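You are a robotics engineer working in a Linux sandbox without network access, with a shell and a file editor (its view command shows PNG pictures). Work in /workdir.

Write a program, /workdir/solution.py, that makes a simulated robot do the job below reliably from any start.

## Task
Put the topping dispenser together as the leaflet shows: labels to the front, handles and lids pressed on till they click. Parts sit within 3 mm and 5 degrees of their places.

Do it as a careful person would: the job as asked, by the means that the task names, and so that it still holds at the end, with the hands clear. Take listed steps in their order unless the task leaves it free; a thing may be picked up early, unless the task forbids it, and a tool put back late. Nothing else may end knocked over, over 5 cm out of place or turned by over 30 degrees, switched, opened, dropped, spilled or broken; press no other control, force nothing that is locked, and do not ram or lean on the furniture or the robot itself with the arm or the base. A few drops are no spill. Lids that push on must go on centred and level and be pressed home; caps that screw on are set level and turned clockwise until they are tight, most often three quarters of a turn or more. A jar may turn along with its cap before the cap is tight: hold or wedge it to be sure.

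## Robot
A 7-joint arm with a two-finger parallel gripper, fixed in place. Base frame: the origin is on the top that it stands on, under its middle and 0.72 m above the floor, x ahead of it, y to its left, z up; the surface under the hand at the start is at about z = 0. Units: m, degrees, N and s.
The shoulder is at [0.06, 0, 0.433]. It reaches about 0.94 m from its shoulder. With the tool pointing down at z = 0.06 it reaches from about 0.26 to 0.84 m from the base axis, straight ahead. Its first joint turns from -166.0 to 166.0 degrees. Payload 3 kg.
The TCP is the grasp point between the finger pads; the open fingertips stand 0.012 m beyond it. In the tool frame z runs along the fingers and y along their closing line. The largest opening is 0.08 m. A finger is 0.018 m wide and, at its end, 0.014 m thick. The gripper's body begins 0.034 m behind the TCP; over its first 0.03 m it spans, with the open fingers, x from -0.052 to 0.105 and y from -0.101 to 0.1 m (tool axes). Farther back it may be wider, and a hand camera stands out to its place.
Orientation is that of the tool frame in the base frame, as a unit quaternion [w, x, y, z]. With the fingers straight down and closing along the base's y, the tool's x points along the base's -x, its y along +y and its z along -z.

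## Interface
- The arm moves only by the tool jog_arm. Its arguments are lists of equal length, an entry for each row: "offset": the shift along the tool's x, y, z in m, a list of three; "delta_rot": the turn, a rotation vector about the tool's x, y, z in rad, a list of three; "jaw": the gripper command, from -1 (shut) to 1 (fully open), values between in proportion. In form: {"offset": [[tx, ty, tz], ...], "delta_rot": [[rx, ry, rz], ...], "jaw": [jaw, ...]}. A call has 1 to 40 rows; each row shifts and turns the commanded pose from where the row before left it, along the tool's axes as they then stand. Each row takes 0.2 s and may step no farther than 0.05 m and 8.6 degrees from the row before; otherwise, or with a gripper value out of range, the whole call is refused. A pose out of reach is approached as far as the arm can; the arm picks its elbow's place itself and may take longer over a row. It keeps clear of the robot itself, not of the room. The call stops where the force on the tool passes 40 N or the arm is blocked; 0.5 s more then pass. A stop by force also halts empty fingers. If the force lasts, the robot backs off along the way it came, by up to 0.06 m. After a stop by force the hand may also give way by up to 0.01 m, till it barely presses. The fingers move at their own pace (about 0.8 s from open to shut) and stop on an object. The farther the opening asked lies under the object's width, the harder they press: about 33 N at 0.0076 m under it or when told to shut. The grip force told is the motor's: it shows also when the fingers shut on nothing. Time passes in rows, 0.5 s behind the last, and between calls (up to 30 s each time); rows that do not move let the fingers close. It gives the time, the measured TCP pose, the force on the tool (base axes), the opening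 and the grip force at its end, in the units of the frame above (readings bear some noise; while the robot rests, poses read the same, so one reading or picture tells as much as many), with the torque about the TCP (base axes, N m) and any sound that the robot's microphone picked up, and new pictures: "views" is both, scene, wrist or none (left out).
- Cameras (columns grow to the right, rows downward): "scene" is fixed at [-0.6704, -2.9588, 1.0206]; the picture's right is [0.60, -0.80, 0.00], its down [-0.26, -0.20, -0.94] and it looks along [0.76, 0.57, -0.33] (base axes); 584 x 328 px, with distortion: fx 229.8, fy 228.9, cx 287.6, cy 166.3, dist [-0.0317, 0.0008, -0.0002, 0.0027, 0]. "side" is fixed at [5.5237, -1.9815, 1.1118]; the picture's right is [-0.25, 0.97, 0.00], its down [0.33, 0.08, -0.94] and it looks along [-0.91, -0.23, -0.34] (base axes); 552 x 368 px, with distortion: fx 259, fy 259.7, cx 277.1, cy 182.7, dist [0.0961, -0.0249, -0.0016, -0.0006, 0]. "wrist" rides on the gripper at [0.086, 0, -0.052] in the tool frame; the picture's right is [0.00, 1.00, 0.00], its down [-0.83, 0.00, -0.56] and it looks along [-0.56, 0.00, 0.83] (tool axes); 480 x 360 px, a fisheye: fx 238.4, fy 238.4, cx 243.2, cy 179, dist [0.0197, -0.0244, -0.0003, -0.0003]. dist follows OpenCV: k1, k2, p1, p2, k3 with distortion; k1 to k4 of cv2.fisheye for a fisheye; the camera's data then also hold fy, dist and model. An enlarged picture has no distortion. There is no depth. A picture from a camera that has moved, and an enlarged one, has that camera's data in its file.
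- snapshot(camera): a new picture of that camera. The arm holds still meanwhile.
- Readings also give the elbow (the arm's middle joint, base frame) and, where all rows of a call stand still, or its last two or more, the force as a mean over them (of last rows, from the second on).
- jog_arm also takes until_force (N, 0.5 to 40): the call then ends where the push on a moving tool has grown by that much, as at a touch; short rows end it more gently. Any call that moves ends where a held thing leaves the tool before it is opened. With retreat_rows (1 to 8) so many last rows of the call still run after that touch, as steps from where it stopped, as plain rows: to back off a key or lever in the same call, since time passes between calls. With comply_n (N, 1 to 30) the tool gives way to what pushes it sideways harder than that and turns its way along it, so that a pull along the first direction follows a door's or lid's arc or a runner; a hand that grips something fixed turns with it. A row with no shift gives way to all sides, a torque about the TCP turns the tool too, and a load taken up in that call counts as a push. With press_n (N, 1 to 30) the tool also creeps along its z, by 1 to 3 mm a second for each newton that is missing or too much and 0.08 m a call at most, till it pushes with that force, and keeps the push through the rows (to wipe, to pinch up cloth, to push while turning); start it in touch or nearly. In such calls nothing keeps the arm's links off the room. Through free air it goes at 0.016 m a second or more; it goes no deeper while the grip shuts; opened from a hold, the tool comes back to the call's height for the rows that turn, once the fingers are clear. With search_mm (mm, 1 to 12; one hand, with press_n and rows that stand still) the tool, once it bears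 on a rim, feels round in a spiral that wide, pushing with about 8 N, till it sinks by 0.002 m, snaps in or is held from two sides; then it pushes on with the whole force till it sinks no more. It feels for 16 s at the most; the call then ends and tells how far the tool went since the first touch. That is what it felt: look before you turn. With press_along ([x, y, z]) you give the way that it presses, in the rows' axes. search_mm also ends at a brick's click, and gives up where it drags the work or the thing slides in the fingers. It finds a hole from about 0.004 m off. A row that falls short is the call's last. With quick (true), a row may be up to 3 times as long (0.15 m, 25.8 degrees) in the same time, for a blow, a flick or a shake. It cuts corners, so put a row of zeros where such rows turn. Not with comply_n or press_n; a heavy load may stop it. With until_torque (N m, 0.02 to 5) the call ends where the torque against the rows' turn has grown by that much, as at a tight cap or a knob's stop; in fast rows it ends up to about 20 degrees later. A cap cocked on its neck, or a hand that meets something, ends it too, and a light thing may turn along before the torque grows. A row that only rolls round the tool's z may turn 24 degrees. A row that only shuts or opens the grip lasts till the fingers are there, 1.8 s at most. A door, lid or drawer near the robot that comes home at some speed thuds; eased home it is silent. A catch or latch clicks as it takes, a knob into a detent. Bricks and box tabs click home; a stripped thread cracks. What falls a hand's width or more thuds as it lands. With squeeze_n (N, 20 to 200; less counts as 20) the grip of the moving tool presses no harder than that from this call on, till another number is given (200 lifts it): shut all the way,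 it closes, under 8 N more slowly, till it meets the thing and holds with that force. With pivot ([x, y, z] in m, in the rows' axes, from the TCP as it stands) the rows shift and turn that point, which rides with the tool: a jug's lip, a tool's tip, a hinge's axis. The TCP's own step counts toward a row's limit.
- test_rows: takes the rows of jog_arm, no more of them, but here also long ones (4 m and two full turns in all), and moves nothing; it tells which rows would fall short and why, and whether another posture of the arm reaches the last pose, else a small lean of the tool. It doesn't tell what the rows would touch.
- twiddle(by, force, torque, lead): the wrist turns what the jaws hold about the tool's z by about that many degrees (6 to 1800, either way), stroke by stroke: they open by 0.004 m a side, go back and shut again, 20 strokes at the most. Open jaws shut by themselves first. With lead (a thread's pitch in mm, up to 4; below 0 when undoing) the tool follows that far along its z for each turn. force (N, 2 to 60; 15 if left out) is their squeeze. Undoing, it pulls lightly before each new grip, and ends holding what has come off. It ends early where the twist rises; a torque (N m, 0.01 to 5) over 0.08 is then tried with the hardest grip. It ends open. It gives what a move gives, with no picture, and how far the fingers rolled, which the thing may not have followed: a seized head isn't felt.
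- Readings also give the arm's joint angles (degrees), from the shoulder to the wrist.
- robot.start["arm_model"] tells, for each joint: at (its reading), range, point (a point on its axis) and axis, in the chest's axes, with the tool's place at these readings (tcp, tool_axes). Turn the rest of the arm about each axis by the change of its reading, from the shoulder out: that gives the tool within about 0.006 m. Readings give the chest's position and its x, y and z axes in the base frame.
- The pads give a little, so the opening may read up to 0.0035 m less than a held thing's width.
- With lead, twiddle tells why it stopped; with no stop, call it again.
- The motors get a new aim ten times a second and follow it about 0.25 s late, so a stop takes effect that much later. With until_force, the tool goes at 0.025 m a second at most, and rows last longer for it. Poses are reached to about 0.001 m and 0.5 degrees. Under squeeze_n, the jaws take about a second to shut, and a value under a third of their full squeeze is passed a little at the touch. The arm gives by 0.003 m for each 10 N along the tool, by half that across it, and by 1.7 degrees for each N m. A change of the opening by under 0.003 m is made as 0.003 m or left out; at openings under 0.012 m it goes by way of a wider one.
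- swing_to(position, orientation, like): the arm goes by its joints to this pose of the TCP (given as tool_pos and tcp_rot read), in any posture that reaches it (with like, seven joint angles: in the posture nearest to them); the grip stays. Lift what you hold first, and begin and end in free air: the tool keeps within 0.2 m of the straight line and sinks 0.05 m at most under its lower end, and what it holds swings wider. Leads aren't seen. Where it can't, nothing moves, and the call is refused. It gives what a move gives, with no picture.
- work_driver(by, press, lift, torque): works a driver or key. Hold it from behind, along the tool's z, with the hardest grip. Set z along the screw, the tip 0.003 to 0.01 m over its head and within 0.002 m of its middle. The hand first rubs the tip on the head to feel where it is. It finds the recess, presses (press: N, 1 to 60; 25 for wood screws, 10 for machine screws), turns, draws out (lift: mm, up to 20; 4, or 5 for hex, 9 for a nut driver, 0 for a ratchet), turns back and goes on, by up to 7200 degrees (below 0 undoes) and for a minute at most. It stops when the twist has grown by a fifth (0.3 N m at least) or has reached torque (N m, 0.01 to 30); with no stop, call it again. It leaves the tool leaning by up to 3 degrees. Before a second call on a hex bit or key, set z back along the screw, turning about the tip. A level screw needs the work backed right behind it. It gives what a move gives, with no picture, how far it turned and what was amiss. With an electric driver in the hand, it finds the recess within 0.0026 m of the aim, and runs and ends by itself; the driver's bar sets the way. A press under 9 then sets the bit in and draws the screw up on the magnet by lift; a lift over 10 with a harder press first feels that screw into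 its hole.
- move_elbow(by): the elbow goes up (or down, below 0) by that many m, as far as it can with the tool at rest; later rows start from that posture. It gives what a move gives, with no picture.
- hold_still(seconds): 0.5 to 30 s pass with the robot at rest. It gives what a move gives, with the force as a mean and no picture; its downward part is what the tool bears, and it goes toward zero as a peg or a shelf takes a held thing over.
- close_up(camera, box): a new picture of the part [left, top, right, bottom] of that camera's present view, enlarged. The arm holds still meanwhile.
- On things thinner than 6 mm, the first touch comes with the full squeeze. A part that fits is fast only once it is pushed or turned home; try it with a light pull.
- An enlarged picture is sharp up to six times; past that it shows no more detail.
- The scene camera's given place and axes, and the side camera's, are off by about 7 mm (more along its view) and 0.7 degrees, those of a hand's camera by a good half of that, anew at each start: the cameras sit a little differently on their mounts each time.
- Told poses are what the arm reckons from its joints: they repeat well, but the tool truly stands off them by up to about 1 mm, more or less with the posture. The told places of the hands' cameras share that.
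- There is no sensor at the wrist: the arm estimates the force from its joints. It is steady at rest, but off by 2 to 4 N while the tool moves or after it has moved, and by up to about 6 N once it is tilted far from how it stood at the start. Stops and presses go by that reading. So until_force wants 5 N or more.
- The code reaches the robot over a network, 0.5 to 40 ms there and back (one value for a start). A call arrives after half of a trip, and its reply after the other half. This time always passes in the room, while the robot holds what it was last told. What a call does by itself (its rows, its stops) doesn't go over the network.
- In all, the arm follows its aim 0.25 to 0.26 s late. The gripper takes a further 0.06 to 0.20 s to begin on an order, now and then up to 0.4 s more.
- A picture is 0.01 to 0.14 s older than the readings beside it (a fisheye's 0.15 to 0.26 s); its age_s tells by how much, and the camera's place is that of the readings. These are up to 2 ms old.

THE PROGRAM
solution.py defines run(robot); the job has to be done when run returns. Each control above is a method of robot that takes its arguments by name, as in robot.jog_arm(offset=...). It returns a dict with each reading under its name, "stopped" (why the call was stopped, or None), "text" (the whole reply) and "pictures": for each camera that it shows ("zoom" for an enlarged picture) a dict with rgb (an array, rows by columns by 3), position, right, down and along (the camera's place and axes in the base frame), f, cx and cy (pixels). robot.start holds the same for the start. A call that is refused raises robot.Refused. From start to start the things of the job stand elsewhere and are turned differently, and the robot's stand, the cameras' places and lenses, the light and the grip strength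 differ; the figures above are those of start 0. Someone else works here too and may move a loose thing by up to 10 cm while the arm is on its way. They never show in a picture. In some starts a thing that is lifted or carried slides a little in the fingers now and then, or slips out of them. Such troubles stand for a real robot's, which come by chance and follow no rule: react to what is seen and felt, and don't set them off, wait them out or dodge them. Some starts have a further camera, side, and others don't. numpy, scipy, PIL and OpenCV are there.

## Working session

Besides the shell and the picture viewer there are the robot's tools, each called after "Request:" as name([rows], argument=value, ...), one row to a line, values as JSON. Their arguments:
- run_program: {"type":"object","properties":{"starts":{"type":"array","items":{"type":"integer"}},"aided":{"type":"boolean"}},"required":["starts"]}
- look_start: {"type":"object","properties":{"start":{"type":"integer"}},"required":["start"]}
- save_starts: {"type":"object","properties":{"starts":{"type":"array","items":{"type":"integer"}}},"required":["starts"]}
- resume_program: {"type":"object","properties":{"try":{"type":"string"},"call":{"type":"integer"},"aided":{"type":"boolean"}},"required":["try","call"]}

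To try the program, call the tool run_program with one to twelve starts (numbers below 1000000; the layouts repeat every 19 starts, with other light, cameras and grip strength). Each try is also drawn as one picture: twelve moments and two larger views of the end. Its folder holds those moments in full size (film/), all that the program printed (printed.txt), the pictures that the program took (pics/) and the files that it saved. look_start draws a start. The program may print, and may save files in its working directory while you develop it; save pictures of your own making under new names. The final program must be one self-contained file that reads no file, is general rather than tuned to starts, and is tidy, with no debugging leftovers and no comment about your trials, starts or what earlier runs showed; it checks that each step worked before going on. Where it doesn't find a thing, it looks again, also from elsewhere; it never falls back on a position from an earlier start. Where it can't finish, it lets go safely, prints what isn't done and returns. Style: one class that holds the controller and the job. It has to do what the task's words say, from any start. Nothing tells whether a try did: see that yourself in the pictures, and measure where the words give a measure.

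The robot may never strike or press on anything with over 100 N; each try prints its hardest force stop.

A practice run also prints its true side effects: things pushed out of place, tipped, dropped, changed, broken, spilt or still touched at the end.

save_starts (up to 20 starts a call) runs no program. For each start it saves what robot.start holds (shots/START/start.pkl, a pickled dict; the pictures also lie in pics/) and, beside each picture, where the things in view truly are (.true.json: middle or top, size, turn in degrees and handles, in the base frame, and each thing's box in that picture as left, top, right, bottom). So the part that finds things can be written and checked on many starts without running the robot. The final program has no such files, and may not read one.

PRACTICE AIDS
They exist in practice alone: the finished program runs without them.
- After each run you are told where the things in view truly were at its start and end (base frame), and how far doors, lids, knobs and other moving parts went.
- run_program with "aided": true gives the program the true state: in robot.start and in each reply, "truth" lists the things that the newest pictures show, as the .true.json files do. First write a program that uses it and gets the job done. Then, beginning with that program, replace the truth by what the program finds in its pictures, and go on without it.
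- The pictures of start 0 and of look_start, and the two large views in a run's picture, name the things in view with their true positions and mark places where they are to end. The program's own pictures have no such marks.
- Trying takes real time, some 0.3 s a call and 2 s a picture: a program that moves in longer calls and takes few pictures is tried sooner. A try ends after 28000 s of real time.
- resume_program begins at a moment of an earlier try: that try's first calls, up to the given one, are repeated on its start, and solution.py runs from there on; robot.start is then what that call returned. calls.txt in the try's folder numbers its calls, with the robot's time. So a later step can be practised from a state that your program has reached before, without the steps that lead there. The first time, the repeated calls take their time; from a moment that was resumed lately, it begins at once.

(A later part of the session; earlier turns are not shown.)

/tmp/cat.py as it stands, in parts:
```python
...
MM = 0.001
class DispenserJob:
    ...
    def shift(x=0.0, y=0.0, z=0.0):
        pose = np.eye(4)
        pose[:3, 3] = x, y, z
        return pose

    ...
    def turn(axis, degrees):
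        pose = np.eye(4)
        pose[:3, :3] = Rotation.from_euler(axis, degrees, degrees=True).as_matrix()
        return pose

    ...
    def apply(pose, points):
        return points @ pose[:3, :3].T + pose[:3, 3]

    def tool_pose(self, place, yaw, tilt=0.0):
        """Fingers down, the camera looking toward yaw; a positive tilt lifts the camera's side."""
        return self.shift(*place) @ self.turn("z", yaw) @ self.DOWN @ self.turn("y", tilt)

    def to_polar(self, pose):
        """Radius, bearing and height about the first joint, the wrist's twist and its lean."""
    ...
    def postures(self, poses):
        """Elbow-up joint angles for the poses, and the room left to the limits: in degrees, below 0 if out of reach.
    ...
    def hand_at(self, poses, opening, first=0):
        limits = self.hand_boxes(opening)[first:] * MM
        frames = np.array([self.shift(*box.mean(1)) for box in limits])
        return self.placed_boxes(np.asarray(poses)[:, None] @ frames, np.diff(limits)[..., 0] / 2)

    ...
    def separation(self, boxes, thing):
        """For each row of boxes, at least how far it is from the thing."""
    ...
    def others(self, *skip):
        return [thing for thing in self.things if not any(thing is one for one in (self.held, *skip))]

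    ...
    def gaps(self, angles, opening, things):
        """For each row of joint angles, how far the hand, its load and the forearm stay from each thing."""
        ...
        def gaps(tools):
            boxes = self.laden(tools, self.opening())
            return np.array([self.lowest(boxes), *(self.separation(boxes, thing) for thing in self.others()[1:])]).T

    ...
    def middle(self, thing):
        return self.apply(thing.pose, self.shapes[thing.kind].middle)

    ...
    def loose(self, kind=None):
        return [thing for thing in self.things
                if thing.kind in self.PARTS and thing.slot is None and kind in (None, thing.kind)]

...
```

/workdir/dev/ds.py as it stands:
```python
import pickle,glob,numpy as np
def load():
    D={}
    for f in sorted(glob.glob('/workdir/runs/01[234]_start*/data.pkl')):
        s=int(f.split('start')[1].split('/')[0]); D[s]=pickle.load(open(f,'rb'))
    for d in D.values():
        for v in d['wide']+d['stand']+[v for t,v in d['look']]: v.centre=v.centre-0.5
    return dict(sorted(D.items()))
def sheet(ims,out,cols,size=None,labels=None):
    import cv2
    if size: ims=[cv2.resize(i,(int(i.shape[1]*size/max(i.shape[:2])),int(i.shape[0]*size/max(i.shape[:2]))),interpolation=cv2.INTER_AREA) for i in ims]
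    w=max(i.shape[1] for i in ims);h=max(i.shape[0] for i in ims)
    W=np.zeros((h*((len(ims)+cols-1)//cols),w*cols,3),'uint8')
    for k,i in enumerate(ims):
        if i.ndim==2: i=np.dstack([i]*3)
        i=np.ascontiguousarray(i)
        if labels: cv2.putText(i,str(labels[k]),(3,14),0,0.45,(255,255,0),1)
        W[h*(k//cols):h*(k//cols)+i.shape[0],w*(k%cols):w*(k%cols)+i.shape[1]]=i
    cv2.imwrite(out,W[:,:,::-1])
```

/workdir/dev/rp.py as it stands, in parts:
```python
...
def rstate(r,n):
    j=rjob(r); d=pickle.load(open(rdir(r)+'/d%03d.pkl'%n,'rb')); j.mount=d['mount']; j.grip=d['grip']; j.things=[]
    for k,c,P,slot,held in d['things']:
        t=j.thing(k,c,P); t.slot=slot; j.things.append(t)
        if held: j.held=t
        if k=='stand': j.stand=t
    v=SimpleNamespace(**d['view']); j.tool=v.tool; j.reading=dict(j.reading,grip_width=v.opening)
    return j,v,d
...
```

```bash
cd /workdir; cat src/g_plan.py
```

```text
    # -------------------------------------------------------------- clearance

    def boxes(self, kind, poses):
        """Centres, axes (as rows) and half sizes of the boxes round a thing, for each of the poses."""
        rows = np.array(self.BOUNDS[kind], float)
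        limits = rows[:, :6].reshape(-1, 3, 2) * MM
        frames = np.array([self.turn("x", row[6]) @ self.shift(*box.mean(1)) for row, box in zip(rows, limits)])
        return self.placed_boxes(np.asarray(poses)[:, None] @ frames, np.diff(limits)[..., 0] / 2)

    def hand_at(self, poses, opening, first=0):
        limits = self.hand_boxes(opening)[first:] * MM
        frames = np.array([self.shift(*box.mean(1)) for box in limits])
        return self.placed_boxes(np.asarray(poses)[:, None] @ frames, np.diff(limits)[..., 0] / 2)

    def laden(self, poses, opening):
        """The boxes round the hand and round what it holds."""
        hand = self.hand_at(poses, opening)
        if not self.held:
            return hand
        return [np.concatenate(pair, 1) for pair in zip(hand, self.boxes(self.held.kind, poses @ self.grip))]

    @staticmethod
    def placed_boxes(frames, halves):
        centres = frames[..., :3, 3]
        return centres, frames[..., :3, :3].swapaxes(-1, -2), np.broadcast_to(halves, centres.shape)

    @staticmethod
    def lowest(boxes):
        centres, axes, halves = boxes
        return (centres[..., 2] - (np.abs(axes[..., 2]) * halves).sum(-1)).min(1)

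    def separation(self, boxes, thing):
        """For each row of boxes, at least how far it is from the thing."""
        centres, axes, halves = boxes
        others, other_axes, other_halves = (part[0] for part in self.boxes(thing.kind, [thing.pose]))
        offsets = others - centres[:, :, None]
        gaps = (np.linalg.norm(offsets, axis=3) - np.linalg.norm(halves, axis=2)[..., None]
                - np.linalg.norm(other_halves, axis=1))
        row, box, other = np.nonzero(gaps < 0.08)
        own, their = axes[row, box], other_axes[other]
        tests = np.concatenate([own, their, np.cross(own[:, :, None], their[:, None]).reshape(-1, 9, 3)], 1)
        sizes = np.linalg.norm(tests, axis=2)
        spans = (np.abs(tests @ offsets[row, box, other, :, None])
                 - np.abs(tests @ own.swapaxes(1, 2)) @ halves[row, box, :, None]
                 - np.abs(tests @ their.swapaxes(1, 2)) @ other_halves[other, :, None])[..., 0]
        gaps[row, box, other] = np.where(sizes > 0.01, spans / np.maximum(sizes, 0.01), -1).max(1, initial=-1)
        return gaps.min((1, 2))

    def others(self, *skip):
        return [thing for thing in self.things if not any(thing is one for one in (self.held, *skip))]

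    def room_round(self, part, shifts, *skip):
        """How far the part would be from the nearest thing after each of the shifts."""
        boxes = self.boxes(part.kind, np.array(shifts) @ part.pose)
        return np.min([self.separation(boxes, thing) for thing in self.others(part, *skip)], 0)

    def room_at(self, places, things):
        """How far each of the places on the table is from the nearest of the things."""
        posts = self.placed_boxes(np.array([[self.shift(*place[:2], 0.03)] for place in places]), [MM, MM, 0.03])
        return np.min([self.separation(posts, thing) for thing in things], 0)

    def gaps(self, angles, opening, things):
        """For each row of joint angles, how far the hand, its load and the forearm stay from each thing."""
        poses, points, axes = self.forward(angles)
        wrist, across = points[:, 5], axes[:, 5]
        forearm = points[:, 3] - wrist
        forearm -= across * (forearm * across).sum(1, keepdims=True)
        forearm /= np.linalg.norm(forearm, axis=1, keepdims=True)
        frame = np.stack([across, forearm, np.cross(across, forearm)], 1)
        arm = (wrist[:, None] + self.FOREARM.mean(2) @ frame, np.repeat(frame[:, None], len(self.FOREARM), 1),
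               np.broadcast_to(np.diff(self.FOREARM)[..., 0] / 2, (len(wrist), len(self.FOREARM), 3)))
        hand = self.laden(poses, opening)
        both = [np.concatenate(pair, 1) for pair in zip(hand, arm)]
        return np.array([self.separation(hand if thing.kind == "robot" else both, thing) for thing in things]).T

    def clearance(self, poses, opening, things):
        """The gaps to the things at each tool pose, and the room left in the joints."""
        angles, room = self.postures(poses)
        return self.gaps(angles, opening, things), room

    # ----------------------------------------------------------------- travel

    def opening(self):
        return self.width if self.held else max(self.reading["grip_width"], 0.04 * (self.jaw + 1))

    def inside(self, places):
        """How far the places lie inside the area that the things were found on, and so on the table."""
        sides = ConvexHull(self.table).equations
        return -(places[..., :2] @ sides[:, :2].T + sides[:, 2]).max(-1)

    @staticmethod
    def cheapest(costs):
        """The nodes on the cheapest way from the first to the last, if there is one. A cost of 0 means no link."""
        after = dijkstra(costs, indices=len(costs) - 1, return_predecessors=True)[1]
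        nodes = [0]
        while after[nodes[-1]] >= 0:
            nodes.append(after[nodes[-1]])
        return nodes if len(nodes) > 1 else []

    def leeway(self, angles):
        """For each row of joint angles: the tool pose, and the height over the table and the gaps to all things."""
        poses, opening = self.forward(angles)[0], self.opening()
        return poses, np.c_[self.lowest(self.laden(poses, opening)), self.gaps(angles, opening, self.others())]

    def safe(self, angles, ends):
        """Which rows of joint angles keep well over the table and off all things; the nearer
        they are to one of the ends, as leeway gives them, the more it counts that those don't."""
        (poses, gaps), (end_poses, end_gaps) = self.leeway(angles), ends
        turned = np.arccos(((np.einsum("nij,mij->nm", poses[:, :3, :3], end_poses[:, :3, :3]) - 1) / 2).clip(-1, 1))
        away = (cdist(poses[:, :2, 3], end_poses[:, :2, 3]) + 0.1 * turned - 0.015).clip(0)
        need = (np.minimum(end_gaps - 3 * MM, 2 * MM) + 0.25 * away[..., None]).min(1).clip(None, 0.025)
        need[:, 0] = (end_gaps[:, 0] - 3 * MM + 0.6 * away).min(1).clip(None, 0.115)
        return (gaps > need).all(1)

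    def sweep_of(self, first, last):
        """Joint angles at short steps from one posture to another."""
        return np.linspace(first, last, int(np.abs(last - first).max() / 0.04) + 6)

    def route(self, goal):
        """Postures that lead to the goal by the joints, through free air. Empty if none are found."""
        (last,), (room,) = self.postures([goal])
        ends = self.leeway(np.array([self.angles, last]))
        if room < 0 or ends[1][1].min() < -8 * MM:
            return []
        a, b, vias = self.to_polar(self.tool), self.to_polar(goal), []
        for end in (a, b):
            offsets = self.random.uniform((-0.1, -30, 0, -30, 0, 0), (0.3, 30, 0.4, 30, 0, 0), (60, 6))
            offsets *= self.random.uniform(0.1, 1, (60, 1))
            vias += [end + (0, 0, up, 0, 0, 0) for up in (0.03, 0.06, 0.1, 0.15, 0.22, 0.3)]
            vias += [end * (1, 1, 1, 1, *[index % 2] * 2) + offset for index, offset in enumerate(offsets)]
        vias += [[radius, bearing, height, twist, 0, 0] for bearing, twist in np.linspace(a, b, 5)[:, [1, 3]]
                 for radius, height in ((0.36, 0.34), (0.42, 0.46), (0.55, 0.4))]
        vias = [self.from_polar(via) for via in vias]
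        angles, room = self.postures(vias)
        angles = np.vstack([self.nearby(vias[:66])[0][room[:66] > 2], angles[room > 4]])
        nodes = np.vstack([self.angles, angles[self.safe(angles, ends)], last])
        costs = 0.8 + cdist(nodes, nodes, "chebyshev") + 0.2 * cdist(nodes, nodes)
        passed = set()
        for _ in range(600):
            way = self.cheapest(costs)
            for link in set(zip(way, way[1:])) - passed:
                angles = self.sweep_of(*nodes[list(link)])
                places = self.forward(angles)[0][:, :3, 3]
                bulge = places - np.linspace(places[0], places[-1], len(places))
                if (np.linalg.norm(bulge, axis=1).max() > 0.16 or places[:, 2].min() < places[[0, -1], 2].min() - 0.03
                        or not self.safe(angles, ends).all()):
                    costs[link] = costs[link[::-1]] = np.inf
                    break
                passed.add(link)
            else:
                return nodes[way[1:]]
        return []

    def swing(self, angles):
        """Goes by the joints, which keeps the elbow from wandering off to a side. False if that is refused."""
        pose = self.forward(angles[None])[0][0]
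        x, y, z, w = Rotation.from_matrix(pose[:3, :3]).as_quat().tolist()
        try:
            self.note(self.robot.swing_to(position=pose[:3, 3].tolist(), orientation=[w, x, y, z],
                                          like=np.degrees(angles).tolist()))
        except self.robot.Refused as error:
            self.log("REFUSED", error)  #D
            return False
        if np.abs(self.angles - angles).max() > 0.15: self.log("swing off", np.degrees(angles), np.degrees(self.angles))  #D
        if self.reading["stopped"]:
            raise RuntimeError("the arm was stopped")
        return True

    def fly(self, goal):
        """Goes to the goal through the free air over everything. False if it doesn't get there."""
        for _ in range(4):
            way = self.route(goal)
            if len(way) not in (1, 2): self.log("route", len(way), self.to_polar(self.tool), self.to_polar(goal))  #D
            for angles in way:
                if not self.swing(angles):
                    poses = self.forward(self.sweep_of(self.angles, angles))[0][1:]
                    self.move([row for ends in zip([self.tool, *poses], poses) for row in self.line(*ends)])
                    break
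            if np.less(self.gap(self.tool, goal), (5 * MM, 2)).all():
                return self.move([], rest=2)
        return False

    def follow(self, way):
        """Runs along the tool poses: by rows, or in small hops by the joints where those are short
        of room or the elbow has wandered off. False if it doesn't get to the end."""
        upright, room = self.postures([self.tool, *way])
        done, hopped = 0, False
        while done < len(way):
            count = np.argmax(np.r_[room[done + 1:done + 13], 0] < 12)
            hopped = count == 0 or not hopped and np.abs(upright[done] - self.angles).max() > 0.4
            if hopped:
                count = min(2, len(way) - done)
                (angles,), (reached,) = self.nearby([way[done + count - 1]])
                gaps = self.leeway(self.sweep_of(self.angles, angles))[1]
                clear = (gaps > np.minimum(gaps[[0, -1]].min(0) - 2 * MM, 4 * MM)).all()
                self.log("hop", reached, clear, np.degrees(self.angles).round(), np.degrees(angles).round())  #D
                if not reached:
                    return False
            if not (hopped and clear and self.swing(angles) or self.move(way[done:done + count])):
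                return False
            done += count
        return self.move([], rest=2)

    def headroom(self, poses, goal):
        """The poses, each as low as the hand and its load may pass there on their way to the goal."""
        def gaps(tools):
            boxes = self.laden(tools, self.opening())
            return np.array([self.lowest(boxes), *(self.separation(boxes, thing) for thing in self.others()[1:])]).T

        ends = np.array([self.tool, goal])
        away = np.linalg.norm(poses[:, None, :2, 3] - ends[:, :2, 3], axis=2, keepdims=True)
        margins = (gaps(ends) + 0.2 * away).min(1).clip(8 * MM, 0.02)
        poses = poses.copy()
        poses[:, 2, 3] = 0.45
        for step in 0.22 / 2 ** np.arange(7):
            poses[(gaps(self.shift(z=-step) @ poses) > margins).all(1), 2, 3] -= step
        floor = np.full(len(poses), 0.0 if self.held else ends[:, 2, 3].min())
        floor[[0, -1]] = ends[:, 2, 3]
        poses[:, 2, 3] = np.maximum(poses[:, 2, 3], floor)
        return poses

    def trace(self, stations, goal):
        """Tool poses for the rows of a slow way through the stations, as low as can be."""
        polar = [self.to_polar(self.tool)]
        for station in stations[1:]:
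            count = max(abs(station[3:] - polar[-1][3:]).max() / 8, 2)
            polar += list(np.linspace(polar[-1], station, int(count) + 1)[1:])
        poses = self.headroom(np.array([self.from_polar(row) for row in polar]), goal)
        heights, order = ndimage.maximum_filter1d(poses[:, 2, 3], 3), np.arange(len(poses))
        poses[:, 2, 3] = (heights - 0.05 * np.abs(order - order[:, None])).max(1)
        return [row for ends in zip([self.tool, *poses], [*poses, goal]) for row in self.line(*ends, self.CREEP)]

    def spill(self, places, falls):
        """The risk that a part that falls so far at each of the places is lost: it may
        bounce off something, and roll over the table's edge or up to the robot."""
        axes = self.stand.pose[:2, :2]
        ways = (places - self.stand.pose[:2, 3]) @ axes
        ways[:, 0] -= ways[:, 0].clip(-0.05, 0.05)
        ends = places + ways @ axes.T * (1.3 * falls / (np.linalg.norm(ways, axis=1) + MM))[:, None]
        bounce = 5 * np.exp(1 - self.room_at(places, self.others()).clip(0.02) / 0.02)
        inward = ((0.27 - np.linalg.norm(ends - self.shoulder[:2], axis=1)) / 0.04).clip(0, 3)
        outward = ((-0.05 - self.inside(ends)) / 0.15).clip(0, 1)
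        return falls * (bounce + inward) + outward + 0.2 * np.exp(-(self.inside(places) + 0.05).clip(0) / falls)

    def low_way(self, goal):
        """Tool poses for a way to the goal on which a part that slips out falls least far, or None.

        Between the ends the hand is upright, or leans outward close to the robot, which leaves the joints more room.
        """
        start, end = self.to_polar(self.tool), self.to_polar(goal)
        places = np.vstack([self.tool[:3, 3], self.level(0)[::7, ::7].reshape(-1, 3), goal[:3, 3]])[:, :2]
        away = np.linalg.norm(places[:, None] - places[[0, -1]], axis=2)
        near = away.sum(1) < away[0, 1] + 0.3
        places, away = places[near], away[near] + 1e-6
        x, y = (places - self.shoulder[:2]).T
        polar = start + away[:, :1] / away.sum(1, keepdims=True) * (end - start)
        polar[-1] = end
        shares = (1 - away / np.minimum(0.14, away[0, 1])).clip(0)
        polar[:, 4:] = shares @ [start[4:], end[4:]]
        polar[:, 0], polar[:, 1] = np.hypot(x, y), np.degrees(np.arctan2(y, x))
        outward = np.c_[np.sin(np.radians(polar[:, 3])), np.cos(np.radians(polar[:, 3]))]
        lacking = ((0.32 - polar[:, 0]) / 0.004).clip(None, 25) - (polar[:, 4:] * outward).sum(1)
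        polar[:, 4:] += outward * np.minimum(lacking.clip(0), away.min(1) / 0.004)[:, None]
        poses = self.headroom(np.array([self.from_polar(row) for row in polar]), goal)
        gaps, room = self.clearance(poses, self.opening(), self.others())
        falls, inside = 0.03 + self.lowest(self.laden(poses, self.opening())).clip(0), self.inside(places)
        costs = (falls + self.spill(places, falls) + 2 * (0.03 - inside).clip(0)
                 + 0.02 * (12 - room).clip(0) + 3 * ((room < 2) | (gaps.min(1) < 4 * MM)))
        lengths = cdist(poses[:, :3, 3], poses[:, :3, 3]) * (cdist(places, places) < 0.042)
        for _ in range(6):
            way = self.trace(polar[self.cheapest(lengths * (costs + costs[:, None]))], goal)
            gaps, room = self.clearance(way, self.opening(), self.others())
            snags = np.array(way)[(gaps.min(1) < 2 * MM) | (room < 0), :2, 3]
            if not len(snags):
                return way
            self.log("snag", snags[0], gaps.min(), room.min())  #D
            costs += 3 * (cdist(places, snags).min(1) < 0.03)
        return None

    def creep(self, goal):
        """Goes to the goal slowly and low, between the things. False if it doesn't get there."""
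        way = self.low_way(goal)
        self.log("creep", None if way is None else (len(way), np.array([pose[2, 3] for pose in way[::4]]) * 100 // 1))  #D
        return way is not None and self.follow(way)

    def go(self, goal):
        """Brings the hand to the goal, low if it holds something."""
        if not ((self.held and self.creep(goal) or self.fly(goal)) and self.settle(goal, 2 * MM)):
            raise RuntimeError("the arm can't get there")

    def rise(self, height):
        """Lifts the hand straight up, as far as it reaches."""
        self.follow(self.line(self.tool, self.shift(z=height) @ self.tool, 0.01))

    def screens(self, *skip):
        """The shapes and poses of what may hide other things."""
        held = [(self.shapes[self.held.kind], self.tool @ self.grip)] if self.held else []
        return [(self.shapes[thing.kind], thing.pose) for thing in self.others(*skip)[1:]] + (
            [] if any(self.held is one for one in skip) else held)

    def aim(self, target, yaw, tilt, height):
        """The tool pose at that height from which the camera looks at the target."""
        camera = self.tool_pose((0, 0, height), yaw, tilt) @ self.LENS
        spot = camera[:3, 3] + camera[:3, 2] * (target[2] - camera[2, 3]) / camera[2, 2]
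        return self.tool_pose(target - spot + (0, 0, height), yaw, tilt)

    def face(self, target, yaw=None, tilt=12, skip=(), normal=None):
        """Brings the camera to where it sees the target from above all that may stand about: looking about
        toward yaw if that is given, and from the front if it is a surface with a normal. False if it can't."""
        options = np.array(list(itertools.product(range(0, 360, 20), (-10, 0, 12, 25, 40), (0.3, 0.35, 0.42))))
        poses = [self.aim(target, *option) for option in options]
        gaps, room = self.clearance(poses, 0.08, self.others())
        twists = np.array([self.to_polar(pose)[3] for pose in [self.tool, *poses]])
        turns = np.abs(twists[1:] - twists[0]) / 6 if yaw is None else np.abs((options[:, 0] - yaw + 180) % 360 - 180)
        costs = turns + np.abs(options[:, 1] - tilt) + 200 * options[:, 2] + 3 * np.maximum(0, 25 - room)
        usable = (gaps.min(1) > 0.035) & (room > 14)
        near = target + 0.02 * np.vstack([np.eye(3), -np.eye(3)[:2]])
        if normal is not None:
            usable &= (np.array(poses) @ self.LENS)[:, :3, 2] @ normal < -0.24
            near -= np.outer((near - target) @ normal, normal)
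            near = np.vstack([near, target - (0, 0, 0.014)])
        order = np.flatnonzero(usable)[np.argsort(costs[usable])]
        eyes = (np.array(poses) @ self.LENS)[order, :3, 3]
        hidden = [np.any([self.blocked(*screen, near, eye) for screen in self.screens(*skip)], 0).sum() for eye in eyes]
        ranks = sorted(np.flatnonzero(np.less(hidden, 1 if normal is not None else 3)), key=hidden.__getitem__)
        return any(self.fly(poses[order[rank]]) for rank in ranks[:6])
```

```bash
cd /workdir; cat src/c_geom.py | sed -n 1,227p | grep -n "def " ; grep -n -A22 "def hand_boxes" src/*.py; cat dev/top.py | head -60; cat dev/d7.py; ls runs/045_start1013 | head -8; ls runs/045_start1013/d*.pkl | tail -2; ls runs/045_start1004/d*.pkl | tail -2
```

```text
4:    def shift(x=0.0, y=0.0, z=0.0):
10:    def turn(axis, degrees):
16:    def screw(step):
24:    def between(a, b):
30:    def gap(cls, a, b):
36:    def apply(pose, points):
39:    def tool_pose(self, place, yaw, tilt=0.0):
43:    def to_polar(self, pose):
54:    def from_polar(self, polar):
62:    def forward(self, angles):
76:    def solve(self, poses, angles, high, easing=0):
93:    def postures(self, poses):
98:        def room_of(rows, reached, bend):
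122:    def nearby(self, poses):
131:    def note(self, reply):
142:    def rows(self, path):
147:    def jog(self, path, rest=0, **options):
159:    def move(self, path, rest=0):
166:    def line(self, start, goal, step=0.02):
172:    def settle(self, goal, within=0.3 * MM):
181:    def set_jaw(self, opening):
188:    def read_picture(self, picture):
197:    def snapshot(self):
200:    def close_up(self, points):
211:    def coarser(self, view, points):
219:    def project(self, view, points):
src/d_shapes.py:100:    def hand_boxes(opening):
src/d_shapes.py-101-        """The hand as boxes (x, y and z limits in mm, tool frame); the first six are its fingers."""
src/d_shapes.py-102-        gap = opening / MM / 2
src/d_shapes.py-103-        fingers = [((-half, half), sorted((side * gap, side * (gap + thick))), zs) for side in (-1, 1)
src/d_shapes.py-104-                   for half, thick, zs in ((9.5, 15, (-4.5, 12)), (10.5, 22, (-14, -4.5)), (11, 27, (-34, -14)))]
src/d_shapes.py-105-        return np.array(fingers + [
src/d_shapes.py-106-            ((-22, 22), (-101, 101), (-60, -34)), ((-32, 32), (-101, 101), (-110, -55)),
src/d_shapes.py-107-            ((-52, -28), (-25, 25), (-85, -40)), ((-48, 48), (-48, 48), (-260, -110)),
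src/d_shapes.py-108-            ((30, 90), (-15, 15), (-110, -60)), ((68, 105), (-22, 22), (-75, -34))], float)
src/d_shapes.py-109-
src/d_shapes.py-110-    def hand(self, view):
src/d_shapes.py-111-        """The fingers and the hand's body as a screen in the view."""
src/d_shapes.py-112-        if not hasattr(view, "hand"):
src/d_shapes.py-113-            gap = view.opening / MM / 2
src/d_shapes.py-114-            outlines = ([(0, 11.5), (15, 11.5), (0, -5), (15, -5)], [(8, -4.5), (17.5, -4.5), (16.5, -22), (26.5, -21)],
src/d_shapes.py-115-                        [(10.5, -21), (26.5, -21), (8.5, -34), (26.5, -34)])
src/d_shapes.py-116-            solids = [np.array([[x, side * (gap + y), z] for x in (-9.5, 9.5) for y, z in outline])
src/d_shapes.py-117-                      for side in (-1, 1) for outline in outlines]
src/d_shapes.py-118-            solids += [self.block(*box) for box in self.hand_boxes(0)[6:8]]
src/d_shapes.py-119-            view.hand = [(self.make_shape(solids, 100), view.tool)]
src/d_shapes.py-120-        return view.hand
from rp import *
from scipy.spatial import ConvexHull
ims=[]
for r in sys.argv[1:]:
    j,_,d=rstate(r,13); views=[rwide(j,r,n) for n in range(1,7)]
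    xs,ys=np.arange(-0.3,1.1,0.003),np.arange(1.0,-0.8,-0.003); cells=np.dstack([*np.meshgrid(xs,ys),np.zeros((len(ys),len(xs)))])
    best=np.full(cells.shape[:2],9.); out=np.zeros(cells.shape,np.uint8)
    for v in views[1:]:
        px=j.project(v,cells); ok=~j.hidden(v,cells.reshape(-1,3),j.hand(v)).reshape(best.shape)
        dist=np.linalg.norm(cells-j.eye(v),axis=2); m=ok&(dist<best); best[m]=dist[m]
        out[m]=cv2.remap(v.rgb,px[...,0].astype('f'),px[...,1].astype('f'),1)[m]
    P=lambda p:(int((p[0]+0.3)/0.003),int((1.0-p[1])/0.003))
    j.table+=[j.middle(t)[:2] for t in j.loose()]+list(j.apply(j.stand.pose,j.shapes['stand'].corners)[:,:2])
    h=np.array(j.table)[ConvexHull(j.table).vertices]; cv2.polylines(out,[np.array([P(p) for p in h])],True,(255,255,0))
    cv2.circle(out,P((0.06,0)),int(0.2/0.003),(255,0,255)); cv2.circle(out,P((0.06,0)),int(0.75/0.003),(255,0,255))
    cv2.putText(out,r,(5,15),0,0.5,(255,255,0)); ims.append(out)
cv2.imwrite('/tmp/a.png',np.hstack(ims)[:,:,::-1])
# judge with simulated pushes
from drop3 import *
F=pickle.load(open('hardcases.pkl','rb'))
def canon(j,part):
    r=j.rested(part.kind,part.pose); a=1 if part.kind in('wheel','handle') else 2
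    part.leaning=bool(abs(r[:3,a]@part.pose[:3,a])<np.cos(np.radians(7)) or j.apply(part.pose,j.shapes[part.kind].corners)[:,2].min()>0.004 or a==2 and j.gap(r,part.pose)[1]>8)
    if not part.leaning: part.pose=r
def push(j,s,part,q):
    j.held=part; keep=j.things; j.things=[t for t in keep if t is part or t.slot is not None or t.kind not in j.PARTS]; m,d=scene(j,s,True); j.held=None; j.things=keep
    d.qpos[:]=pq(part.pose); n=int(np.linalg.norm(q.way)/0.04/0.002)
    for i in range(n+300):
        p=pq(j.shift(*q.way*min(1,i/n))@q.tool); d.mocap_pos[0]=p[:3]; d.mocap_quat[0]=p[3:]; mujoco.mj_step(m,d)
        if i<n and i%20==0 and any(c.dist<-0.002 for c in d.contact[:d.ncon]): break
    E=j.shift(*d.qpos[:3]); E[:3,:3]=Rotation.from_quat(d.qpos[[4,5,6,3]]).as_matrix(); part.pose=E; canon(j,part)
def desc(j,part):
    c=j.middle(part); loc=j.apply(np.linalg.inv(j.stand.pose),c)*1000
    b=j.boxes(part.kind,[part.pose]); near=sorted((j.separation(b,t)[0],t.kind+('' if t.slot is None else '*')) for t in j.others(part))[:2]
    ax=(np.linalg.inv(j.stand.pose)@part.pose)[:3,1 if part.kind in('wheel','handle') else 2]
    return ' '.join([part.kind[:3],'L' if part.leaning else '-','%d,%d,%d'%tuple(loc),'ax %.1f,%.1f,%.1f'%tuple(ax),'r%.2f'%np.linalg.norm((c-j.shoulder)[:2]),*('%s%.0f'%(k[:3]+k[-1]*(k[-1]=='*'),g*1000) for g,k in near)])
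def judge2(r):
    j,part=setup(r); canon(j,part); d0=desc(j,part); tp=0
    for n in range(7):
        if j.best_grasps(part,j.grasps(part,range(-20,41,10),True),1) or j.plan_move(part): return 'OK',n,tp,d0
        t0=time.time(); q=j.plan_push(part); tp=max(tp,time.time()-t0)
        if not q: return 'NONE',n,tp,d0+(' -> '+desc(j,part)[4:] if n else '')
        for b in j.in_the_way(q): j.things=[t for t in j.things if t is not b]
        push(j,r['s'],part,q); j.failed.append(q.tool)
        if part.pose[2,3]<-0.05: return 'FELL',n,tp,d0
    return 'LOOP',n,tp,d0+' -> '+desc(j,part)[4:]
if __name__=='__main__':
    only=None if len(sys.argv)<3 else {int(l.split()[0]) for l in open(sys.argv[2]) if ' OK ' not in l}
    for i,r in enumerate(F):
        if i%2==int(sys.argv[1]) and (only is None or i in only): print(i,r['o'],r['w'],r['s'],'%s %d %.0fs %s'%judge2(r),flush=True)
calls.txt
d001.pkl
d001_study_hopper.jpg
d002.pkl
d002_study_hopper.jpg
d003.pkl
d003_study_wheel.jpg
d004.pkl
runs/045_start1013/d080.pkl
runs/045_start1013/d081.pkl
runs/045_start1004/d072.pkl
runs/045_start1004/d073.pkl
```

```bash
cd /workdir; ls runs/044_start1013 runs/044_start1013/film; cat runs/044_start1013/printed.txt; cat runs/044_start1004/printed.txt; cat dev/off.py
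```

```text
runs/044_start1013:
calls.txt
film
film.png
pics
printed.txt
solution.py

runs/044_start1013/film:
00_0s.png
01_34s.png
02_85s.png
03_117s.png
04_147s.png
05_211s.png
06_269s.png
07_374s.png
08_466s.png
09_577s.png
10_795s.png
11_873s.png
Stopped: there is no way to take a hopper and fit it
Not fitted: left hopper, right hopper, left lid, right lid
Stopped: there is no way to take a hopper and fit it
Not fitted: left hopper, right hopper, left lid, right lid
import sys,glob,numpy as np,cv2,time
sys.path.insert(0,'/workdir/dev')
from ds import load,sheet
from types import SimpleNamespace
def source():
    return ''.join(open(f).read() for f in sorted(glob.glob('/workdir/src/*.py')))
NS={}
exec(compile(source(),'/tmp/cat.py','exec'),NS); open('/tmp/cat.py','w').write(source())
Job=NS['DispenserJob']; MM=0.001
Job.log=lambda self,*a:None
def job(d):
    return Job(SimpleNamespace(start=d['start']))
KIND={'dispenser stand':'stand','chute':'chute','paddle wheel':'wheel','green hopper':'hopper','orange hopper':'hopper','dispenser handle':'handle','hopper lid':'lid','leaflet':'leaflet'}
def tpose(j,t):
    k=KIND[t['name']]
    return j.shift(t['centre'][0],t['centre'][1],0.018 if k=='wheel' else 0)@j.turn('z',t['yaw'])
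def draw(j,v,items,scale=2,screens=(),gamma=0.7):
    im=cv2.resize((255*(v.rgb/255.)**gamma).astype('uint8'),None,fx=scale,fy=scale,interpolation=cv2.INTER_CUBIC)
    for shape,pose in items:
        idx,n,w=j.edges(v,shape,pose,[*screens,*j.hand(v)])
        if not len(idx): continue
        p=j.project(v,j.apply(pose,shape.points[idx])); m,c=j.find_edges(v,p,n,2)
        for q,mm,cc in zip(p,m,c):
            col=(0,255,0) if abs(mm)<0.8 and cc>0.3 else (255,255,0) if abs(mm)<1.5 and cc>0.3 else (255,0,255)
            cv2.circle(im,tuple(int(round(x*8)) for x in (q+0.5)*scale-0.5),int(8*max(1,scale*1.0)),col,-1,cv2.LINE_AA,3)
    return im[::-1,::-1]
def err(j,a,b):
    s=j.between(a,b); return np.r_[s[:3]*1000,np.degrees(s[3:])]
np.set_printoptions(precision=2,suppress=True,linewidth=170)
Job.delta=lambda *a,**k:0; Job.truth=lambda *a,**k:0; Job.show=lambda *a,**k:0
```

View /workdir/runs/044_start1013/film.png

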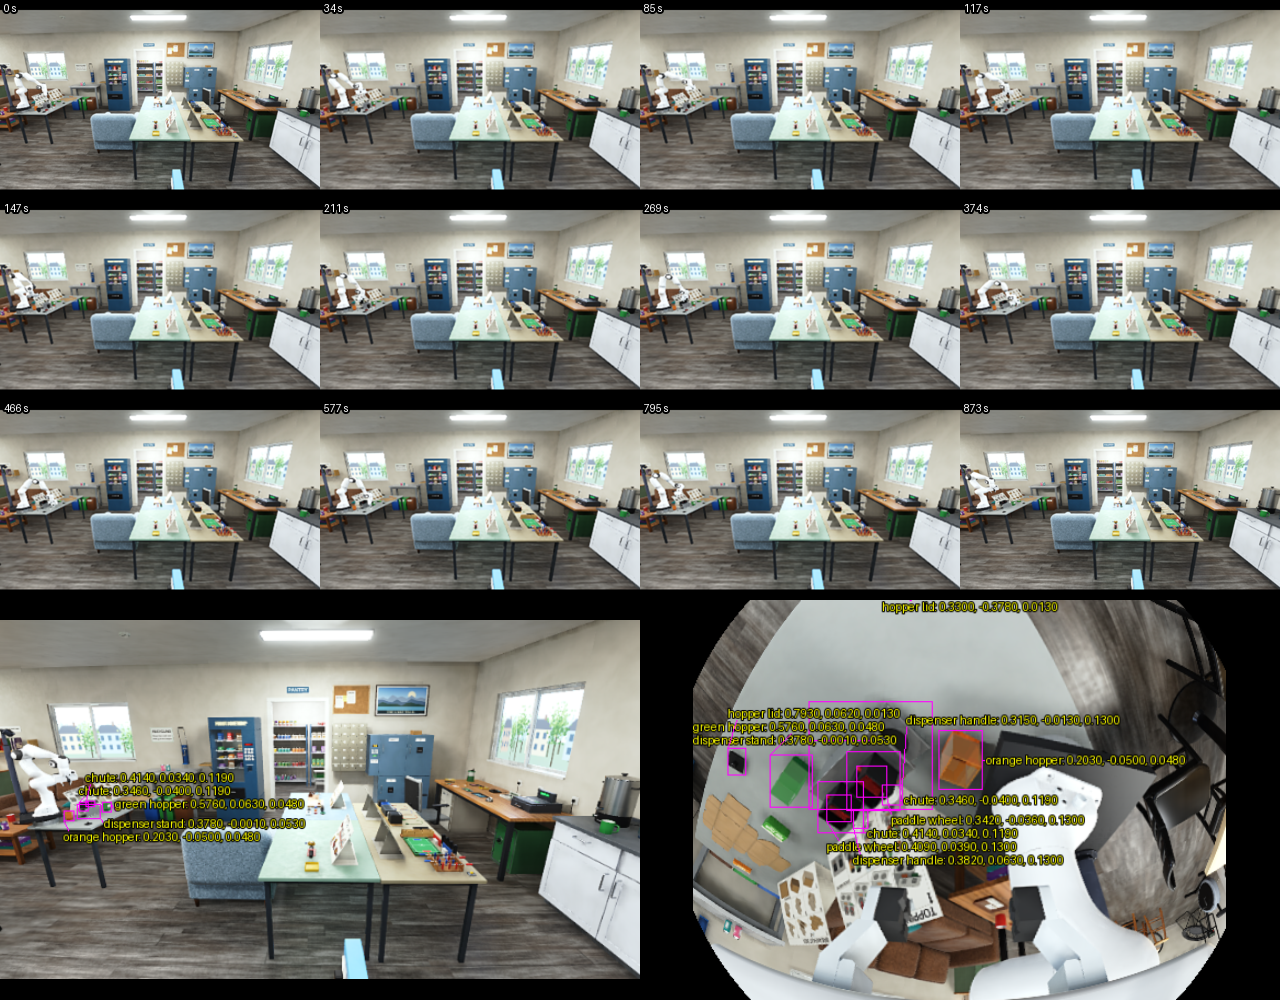

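```bash
cd /workdir; sed -n 36,187p src/c_geom.py
```

```text
    def apply(pose, points):
        return points @ pose[:3, :3].T + pose[:3, 3]

    def tool_pose(self, place, yaw, tilt=0.0):
        """Fingers down, the camera looking toward yaw; a positive tilt lifts the camera's side."""
        return self.shift(*place) @ self.turn("z", yaw) @ self.DOWN @ self.turn("y", tilt)

    def to_polar(self, pose):
        """Radius, bearing and height about the first joint, the wrist's twist and its lean."""
        x, y = pose[:2, 3] - self.shoulder[:2]
        bearing = np.degrees(np.arctan2(y, x))
        upright = Rotation.from_matrix((pose @ self.DOWN)[:3, :3])
        quat = upright.as_quat()
        yaw = np.degrees(2 * np.arctan2(quat[2], quat[3]))
        lean = (Rotation.from_euler("z", -yaw, degrees=True) * upright).as_rotvec(degrees=True)
        twist = (yaw - bearing + 135) % 360 - 135
        return np.array([np.hypot(x, y), bearing, pose[2, 3], twist, lean[0], lean[1]])

    def from_polar(self, polar):
        radius, bearing, height, twist, lean_x, lean_y = polar
        lean = self.screw(np.radians([0, 0, 0, lean_x, lean_y, 0]))
        return (self.shift(*self.shoulder[:2], height) @ self.turn("z", bearing)
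                @ self.shift(radius) @ self.turn("z", twist) @ lean @ self.DOWN)

    # ------------------------------------------------------------- kinematics

    def forward(self, angles):
        """Tool poses, joint points and joint axes for rows of joint angles in radians."""
        frame = np.tile(np.eye(4), (len(angles), 1, 1))
        points, axes = [], []
        for point, axis, change in zip(self.joint_points, self.joint_axes,
                                       (angles - self.joint_zero).T):
            points.append(frame[:, :3, :3] @ point + frame[:, :3, 3])
            axes.append(frame[:, :3, :3] @ axis)
            joint = np.tile(np.eye(4), (len(angles), 1, 1))
            joint[:, :3, :3] = Rotation.from_rotvec(change[:, None] * axis).as_matrix()
            joint[:, :3, 3] = point - joint[:, :3, :3] @ point
            frame = frame @ joint
        return frame @ self.tool_zero, np.stack(points, 1), np.stack(axes, 1)

    def solve(self, poses, angles, high, easing=0):
        """Joint angles for the poses from a first guess, no higher than the limits, and whether they
        reach them. In the first rounds, as many as easing tells, the elbow is brought up."""
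        low, damping, rounds = self.joint_range[:, 0], (4e-4 if easing else 4e-5), (easing + 10 if easing else 40)
        for index in range(rounds):
            angles = np.clip(angles, low, high)
            tool, points, axes = self.forward(angles)
            turn = poses[:, :3, :3] @ tool[:, :3, :3].transpose(0, 2, 1)
            error = np.c_[poses[:, :3, 3] - tool[:, :3, 3], 0.3 * Rotation.from_matrix(turn).as_rotvec()]
            jacobian = np.concatenate([np.cross(axes, tool[:, None, :3, 3] - points), 0.3 * axes], 2)
            jacobian[np.where(np.einsum("nij,nj->ni", jacobian, error) > 0, angles >= high, angles <= low)] = 0
            inverse = jacobian @ np.linalg.inv(jacobian.transpose(0, 2, 1) @ jacobian + damping * np.eye(6))
            ease = -0.3 * angles * [0, 0, 1, 0, 1, 0, 0] * (index < easing)
            step = np.einsum("nij,nj->ni", inverse, error - np.einsum("nij,ni->nj", jacobian, ease)) + ease
            angles = angles + step * 0.25 / np.abs(step).max(1, keepdims=True).clip(0.25)
        return np.clip(angles, low, high), np.linalg.norm(error, axis=1) < MM

    def postures(self, poses):
        """Elbow-up joint angles for the poses, and the room left to the limits: in degrees, below 0 if out of reach.

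        Close to the robot the elbow has to swing out to a side, which does as much as bending it a little more.
        """
        def room_of(rows, reached, bend):
            gaps = np.minimum(rows - low, high - rows) * [1, 1, 1, 1, 1, 1, 0.5]
            gaps[:, 3] = np.minimum(2 * (farther[3] - bend), bend - np.radians(35))
            gaps[:, 4] = np.radians(108) - np.abs(rows[:, 4])
            return np.where(reached & (rows[:, 1] > np.radians(-65)), np.degrees(gaps.min(1)), -1.0)

        poses = np.array(poses)
        polar = np.array([self.to_polar(pose) for pose in poses])
        guess = np.radians(np.tile([0.0, 15, 0, 125, 0, 40, 0], (len(poses), 1)))
        guess[:, 0], guess[:, 6] = np.radians([polar[:, 1], -polar[:, 3]])
        low, high = self.joint_range.T
        farther = high + np.radians([0, 0, 0, 6.5, 0, 0, 0])
        upright, reached = self.solve(poses, guess, farther, 25)
        bent = np.flatnonzero(reached & (upright[:, 3] > high[3]))
        angles, room = upright.copy(), room_of(upright, reached, upright[:, 3])
        room[bent] = -1
        for side in (1, -1) if len(bent) else ():
            nudge = side * np.array([-0.1, 0, 0.1, 0, 0.05, 0, 0])
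            swung, reached = self.solve(poses[bent], upright[bent] + nudge, high)
            more = room_of(swung, reached, upright[bent, 3])
            better = more > room[bent]
            angles[bent[better]], room[bent[better]] = swung[better], more[better]
        return angles.clip(low, high), room

    def nearby(self, poses):
        """Joint angles for the poses that follow on from the present ones, a step nearer to elbow-up,
        and whether they reach them."""
        change = self.postures(poses)[0] - self.angles
        change *= 0.45 / np.abs(change).max(1, keepdims=True).clip(0.45)
        return self.solve(np.array(poses), self.angles + change, self.joint_range[:, 1])

    # ----------------------------------------------------------------- motion

    def note(self, reply):
        """Takes in the readings of a reply."""
        w, x, y, z = reply["tcp_rot"]
        self.reading = reply
        self.tool = self.shift(*reply["tool_pos"])
        self.tool[:3, :3] = Rotation.from_quat([x, y, z, w]).as_matrix()
        self.angles = np.radians(reply["joint angles"])
        self.force = np.array(reply.get("mean force", reply["wrist_force"]))
        self.heard += str(reply.get("heard", ""))
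        if "heard" in reply["text"] or reply["stopped"]: self.log("  *", reply.get("heard"), str(reply["stopped"])[:90], self.force)  #D

    def rows(self, path):
        """The rows that lead from the first of the poses through the others."""
        steps = np.array([self.between(a, b) for a, b in zip(path, path[1:])])
        return {"offset": steps[:, :3].tolist(), "delta_rot": steps[:, 3:].tolist(), "jaw": [self.jaw] * len(steps)}

    def jog(self, path, rest=0, **options):
        """Runs through the poses and then rests for some rows. False if the arm was stopped or fell short."""
        path = [self.tool, *path]
        path += path[-1:] * rest
        for first in range(0, len(path) - 1, 40):
            batch = path[first:first + 41]
            self.note(self.robot.jog_arm(**self.rows(batch), **options))
            if self.reading["stopped"] or self.gap(self.tool, batch[-1])[0] > 0.02:
                if not self.reading["stopped"]: self.log("SHORT", self.gap(self.tool, batch[-1]), self.to_polar(self.tool), self.reading["text"][:200])  #D
                return False
        return True

    def move(self, path, rest=0):
        """Like jog, but a stop is an error."""
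        arrived = self.jog(path, rest)
        if self.reading["stopped"]:
            raise RuntimeError("the arm was stopped")
        return arrived

    def line(self, start, goal, step=0.02):
        distance, angle = self.gap(start, goal)
        count = int(max(distance / step, angle / 6)) + 1
        whole = self.between(start, goal)
        return [start @ self.screw(whole * (index + 1) / count) for index in range(count)]

    def settle(self, goal, within=0.3 * MM):
        """Steps to the goal until the readings agree with it."""
        for _ in range(4):
            distance, angle = self.gap(self.tool, goal)
            if distance < within and angle < 0.15 + within * 200:
                return True
            self.move(self.line(self.tool, goal), rest=3)
        return self.gap(self.tool, goal)[0] < within + MM

    def set_jaw(self, opening):
        """Opens or shuts the fingers to an opening in metres."""
        self.jaw = float(np.clip(opening / 0.04 - 1, -1, 1))
        self.jog([], rest=4)

    # --------------------------------------------------------------- pictures
```

```bash
cd /workdir/dev; export OMP_NUM_THREADS=1; cat > t80.py <<'E'
from rp import *
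import itertools
def case(name):
    if name=='1013':
        for n in range(1,82):
            j,_,d=rstate('045_1013',n)
            if sum(t.slot is not None for t in j.things)>=6 and not j.held: break
        part=[t for t in j.things if t.colour=='orange'][0]
        print(n,part.pose[:3,3]); part.pose=j.shift(0.203,-0.05,0)@j.turn('z',-107)
    else:
        for n in range(1,74):
            j,_,d=rstate('045_1004',n)
            if sum(t.slot is not None for t in j.things)>=6 and not j.held: break
        part=[t for t in j.things if t.colour=='orange'][0]
        print(n,part.pose[:3,3])
    j.table+=[j.middle(t)[:2] for t in j.loose()]+list(j.apply(j.stand.pose,j.shapes['stand'].corners)[:,:2])+[(0.4,-0.3),(0.6,0.1)]
    return j,part
def why(j,part,tools,opening):
    tools=np.array(tools); things=j.others(part)
    ang,room=j.postures(tools); g=j.gaps(ang,opening,things); own=j.separation(j.hand_at(tools,opening),part)
    return room,g,own,things
if __name__=='__main__':
    j,part=case('1013')
    rows=[];tools=[]
    for w,side,tilt,off,z in itertools.product((0,1),(1,-1),range(-90,91,10),(-19,0,19),(50,80,90,98)):
        way=side*part.pose[:3,w]; p=np.zeros(3); p[1-w]=off; p[2]=z
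        tools.append(j.shift(*j.apply(part.pose,p*MM))@j.turn('z',np.degrees(np.arctan2(-way[0],way[1])))@j.tool_pose((0,0,0),0,tilt)); rows.append((w,side,tilt,off,z))
    room,g,own,things=why(j,part,tools,0.07)
    print([t.kind for t in things])
    sc=np.minimum(np.minimum(room,g.min(1)*1000),own*1000)
    for i in np.argsort(-sc)[:25]: print(rows[i],'room %.0f own %.0f'%(room[i],own[i]*1000),things[g[i].argmin()].kind,'%.0f'%(g[i].min()*1000),j.to_polar(tools[i]))
E
python3 t80.py
```

```text
55 [ 0.26 -0.15  0.  ]
['robot', 'stand', 'leaflet', 'hopper', 'wheel', 'wheel', 'chute', 'chute', 'lid', 'lid', 'handle', 'handle']
(0, 1, 30, 19, 90) room -1 own 7 robot 43 [  0.17 -19.01   0.09 182.01  -0.    30.  ]
(0, 1, 30, 19, 80) room -1 own 3 robot 42 [  0.17 -19.01   0.08 182.01  -0.    30.  ]
(0, 1, 30, 19, 98) room -1 own 7 robot 44 [  0.17 -19.01   0.1  182.01  -0.    30.  ]
(1, -1, 0, 19, 98) room -1 own 7 stand 9 [  0.15 -26.36   0.1   99.36   0.     0.  ]
(0, 1, 30, 0, 80) room -1 own 7 robot 15 [  0.15 -19.26   0.08 182.26  -0.    30.  ]
(0, 1, 30, 0, 90) room -1 own 7 robot 13 [  0.15 -19.26   0.09 182.26  -0.    30.  ]
(0, 1, 30, 0, 98) room -1 own 7 robot 10 [  0.15 -19.26   0.1  182.26  -0.    30.  ]
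(0, -1, -20, -19, 80) room -1 own 7 chute 5 [  0.13 -19.58   0.08   2.58  -0.   -20.  ]
(0, 1, 20, -19, 80) room -1 own 7 chute 1 [  0.13 -19.58   0.08 182.58   0.    20.  ]
(0, -1, -20, -19, 90) room -1 own 7 chute -2 [  0.13 -19.58   0.09   2.58  -0.   -20.  ]
(0, 1, -10, 19, 98) room 0 own 7 chute -4 [  0.17 -19.01   0.1  182.01   0.   -10.  ]
(0, 1, -10, 19, 90) room 0 own 7 chute -4 [  0.17 -19.01   0.09 182.01   0.   -10.  ]
(0, 1, 20, -19, 90) room -1 own 7 chute -4 [  0.13 -19.58   0.09 182.58   0.    20.  ]
(0, -1, -20, -19, 98) room -1 own 7 chute -7 [  0.13 -19.58   0.1    2.58  -0.   -20.  ]
(0, 1, -20, -19, 98) room -1 own 7 handle -7 [  0.13 -19.58   0.1  182.58   0.   -20.  ]
(0, -1, 20, -19, 98) room -1 own 7 handle -7 [  0.13 -19.58   0.1    2.58   0.    20.  ]
(0, -1, 10, 0, 98) room -1 own 7 handle -8 [  0.15 -19.26   0.1    2.26   0.    10.  ]
(0, 1, -10, 0, 98) room -1 own 7 handle -8 [  0.15 -19.26   0.1  182.26   0.   -10.  ]
(0, 1, 0, -19, 98) room -1 own 7 handle -8 [  0.13 -19.58   0.1  182.58   0.     0.  ]
(0, 1, 20, -19, 98) room -1 own 7 chute -9 [  0.13 -19.58   0.1  182.58   0.    20.  ]
(0, -1, 10, 0, 90) room -1 own 7 handle -9 [  0.15 -19.26   0.09   2.26   0.    10.  ]
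(0, 1, -10, 0, 90) room -1 own 7 handle -9 [  0.15 -19.26   0.09 182.26   0.   -10.  ]
(0, 1, -10, -19, 98) room -1 own 7 chute -9 [  0.13 -19.58   0.1  182.58   0.   -10.  ]
(0, 1, 30, -19, 50) room -1 own -9 robot 6 [  0.13 -19.58   0.05 182.58  -0.    30.  ]
(0, 1, -10, -19, 90) room -1 own 7 chute -10 [  0.13 -19.58   0.09 182.58   0.   -10.  ]
```

```bash
cd /workdir/dev; export OMP_NUM_THREADS=1; cat > t81.py <<'E'
from t80 import *
j,part=case('1013')
rows=[];tools=[]
for w,side,tilt,off,z,roll in itertools.product((0,1),(1,-1),range(-90,91,10),(-19,0,19),(50,65,80,90,98),(0,)):
    way=side*part.pose[:3,w]; p=np.zeros(3); p[1-w]=off; p[2]=z
    tools.append(j.shift(*j.apply(part.pose,p*MM))@j.turn('z',np.degrees(np.arctan2(-way[0],way[1])))@j.tool_pose((0,0,0),0,tilt)); rows.append((w,side,tilt,off,z))
room,g,own,things=why(j,part,tools,0.07)
sc=np.where((room>1)&(own>0.001),g.min(1)*1000,-999)
for i in np.argsort(-sc)[:14]: print(rows[i],'room %.0f own %.0f'%(room[i],own[i]*1000),things[g[i].argmin()].kind,'%.0f'%(g[i].min()*1000),j.to_polar(tools[i]))
print(j.things[0].pose, j.shoulder)
E
python3 t81.py; grep -n -i "robot" ../src/b_init.py ../src/h_look.py ../src/f_find.py | head -20
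```

```text
55 [ 0.26 -0.15  0.  ]
(0, -1, 30, 19, 98) room 16 own 7 robot -10 [  0.17 -19.01   0.1    2.01  -0.    30.  ]
(0, -1, 30, 19, 90) room 18 own 7 robot -10 [  0.17 -19.01   0.09   2.01  -0.    30.  ]
(0, 1, -20, 19, 98) room 4 own 7 stand -11 [  0.17 -19.01   0.1  182.01   0.   -20.  ]
(0, -1, 40, 0, 98) room 23 own 7 robot -14 [  0.15 -19.26   0.1    2.26   0.    40.  ]
(0, -1, 30, 19, 80) room 19 own 7 stand -14 [  0.17 -19.01   0.08   2.01  -0.    30.  ]
(0, -1, 40, 19, 98) room 29 own 7 handle -17 [  0.17 -19.01   0.1    2.01   0.    40.  ]
(0, 1, -30, -19, 98) room 5 own 7 stand -17 [  0.13 -19.58   0.1  182.58   0.   -30.  ]
(0, -1, 40, 0, 90) room 25 own 7 chute -18 [  0.15 -19.26   0.09   2.26   0.    40.  ]
(0, 1, -30, -19, 80) room 9 own 3 stand -19 [  0.13 -19.58   0.08 182.58   0.   -30.  ]
(0, 1, -30, -19, 90) room 7 own 7 stand -19 [  0.13 -19.58   0.09 182.58   0.   -30.  ]
(0, 1, -20, 19, 90) room 6 own 7 stand -19 [  0.17 -19.01   0.09 182.01   0.   -20.  ]
(0, 1, -40, -19, 98) room 14 own 7 stand -19 [  0.13 -19.58   0.1  182.58  -0.   -40.  ]
(0, 1, -40, -19, 90) room 14 own 7 stand -19 [  0.13 -19.58   0.09 182.58  -0.   -40.  ]
(0, -1, 40, 19, 90) room 31 own 7 handle -22 [  0.17 -19.01   0.09   2.01   0.    40.  ]
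[[1.   0.   0.   0.06]
 [0.   1.   0.   0.  ]
 [0.   0.   1.   0.  ]
 [0.   0.   0.   1.  ]] [0.06 0.   0.43]
../src/b_init.py:1:    def __init__(self, robot):
../src/b_init.py:2:        self.robot = robot
../src/b_init.py:5:        self.note(robot.start)
../src/b_init.py:6:        arm = robot.start["arm_model"]
../src/b_init.py:7:        chest = np.array(robot.start["chest position"])
../src/b_init.py:14:        self.wide = self.read_picture(robot.start["pictures"]["wrist"])
../src/b_init.py:20:        self.things = [self.thing("robot", None, self.shift(*self.shoulder[:2])), self.stand]
```

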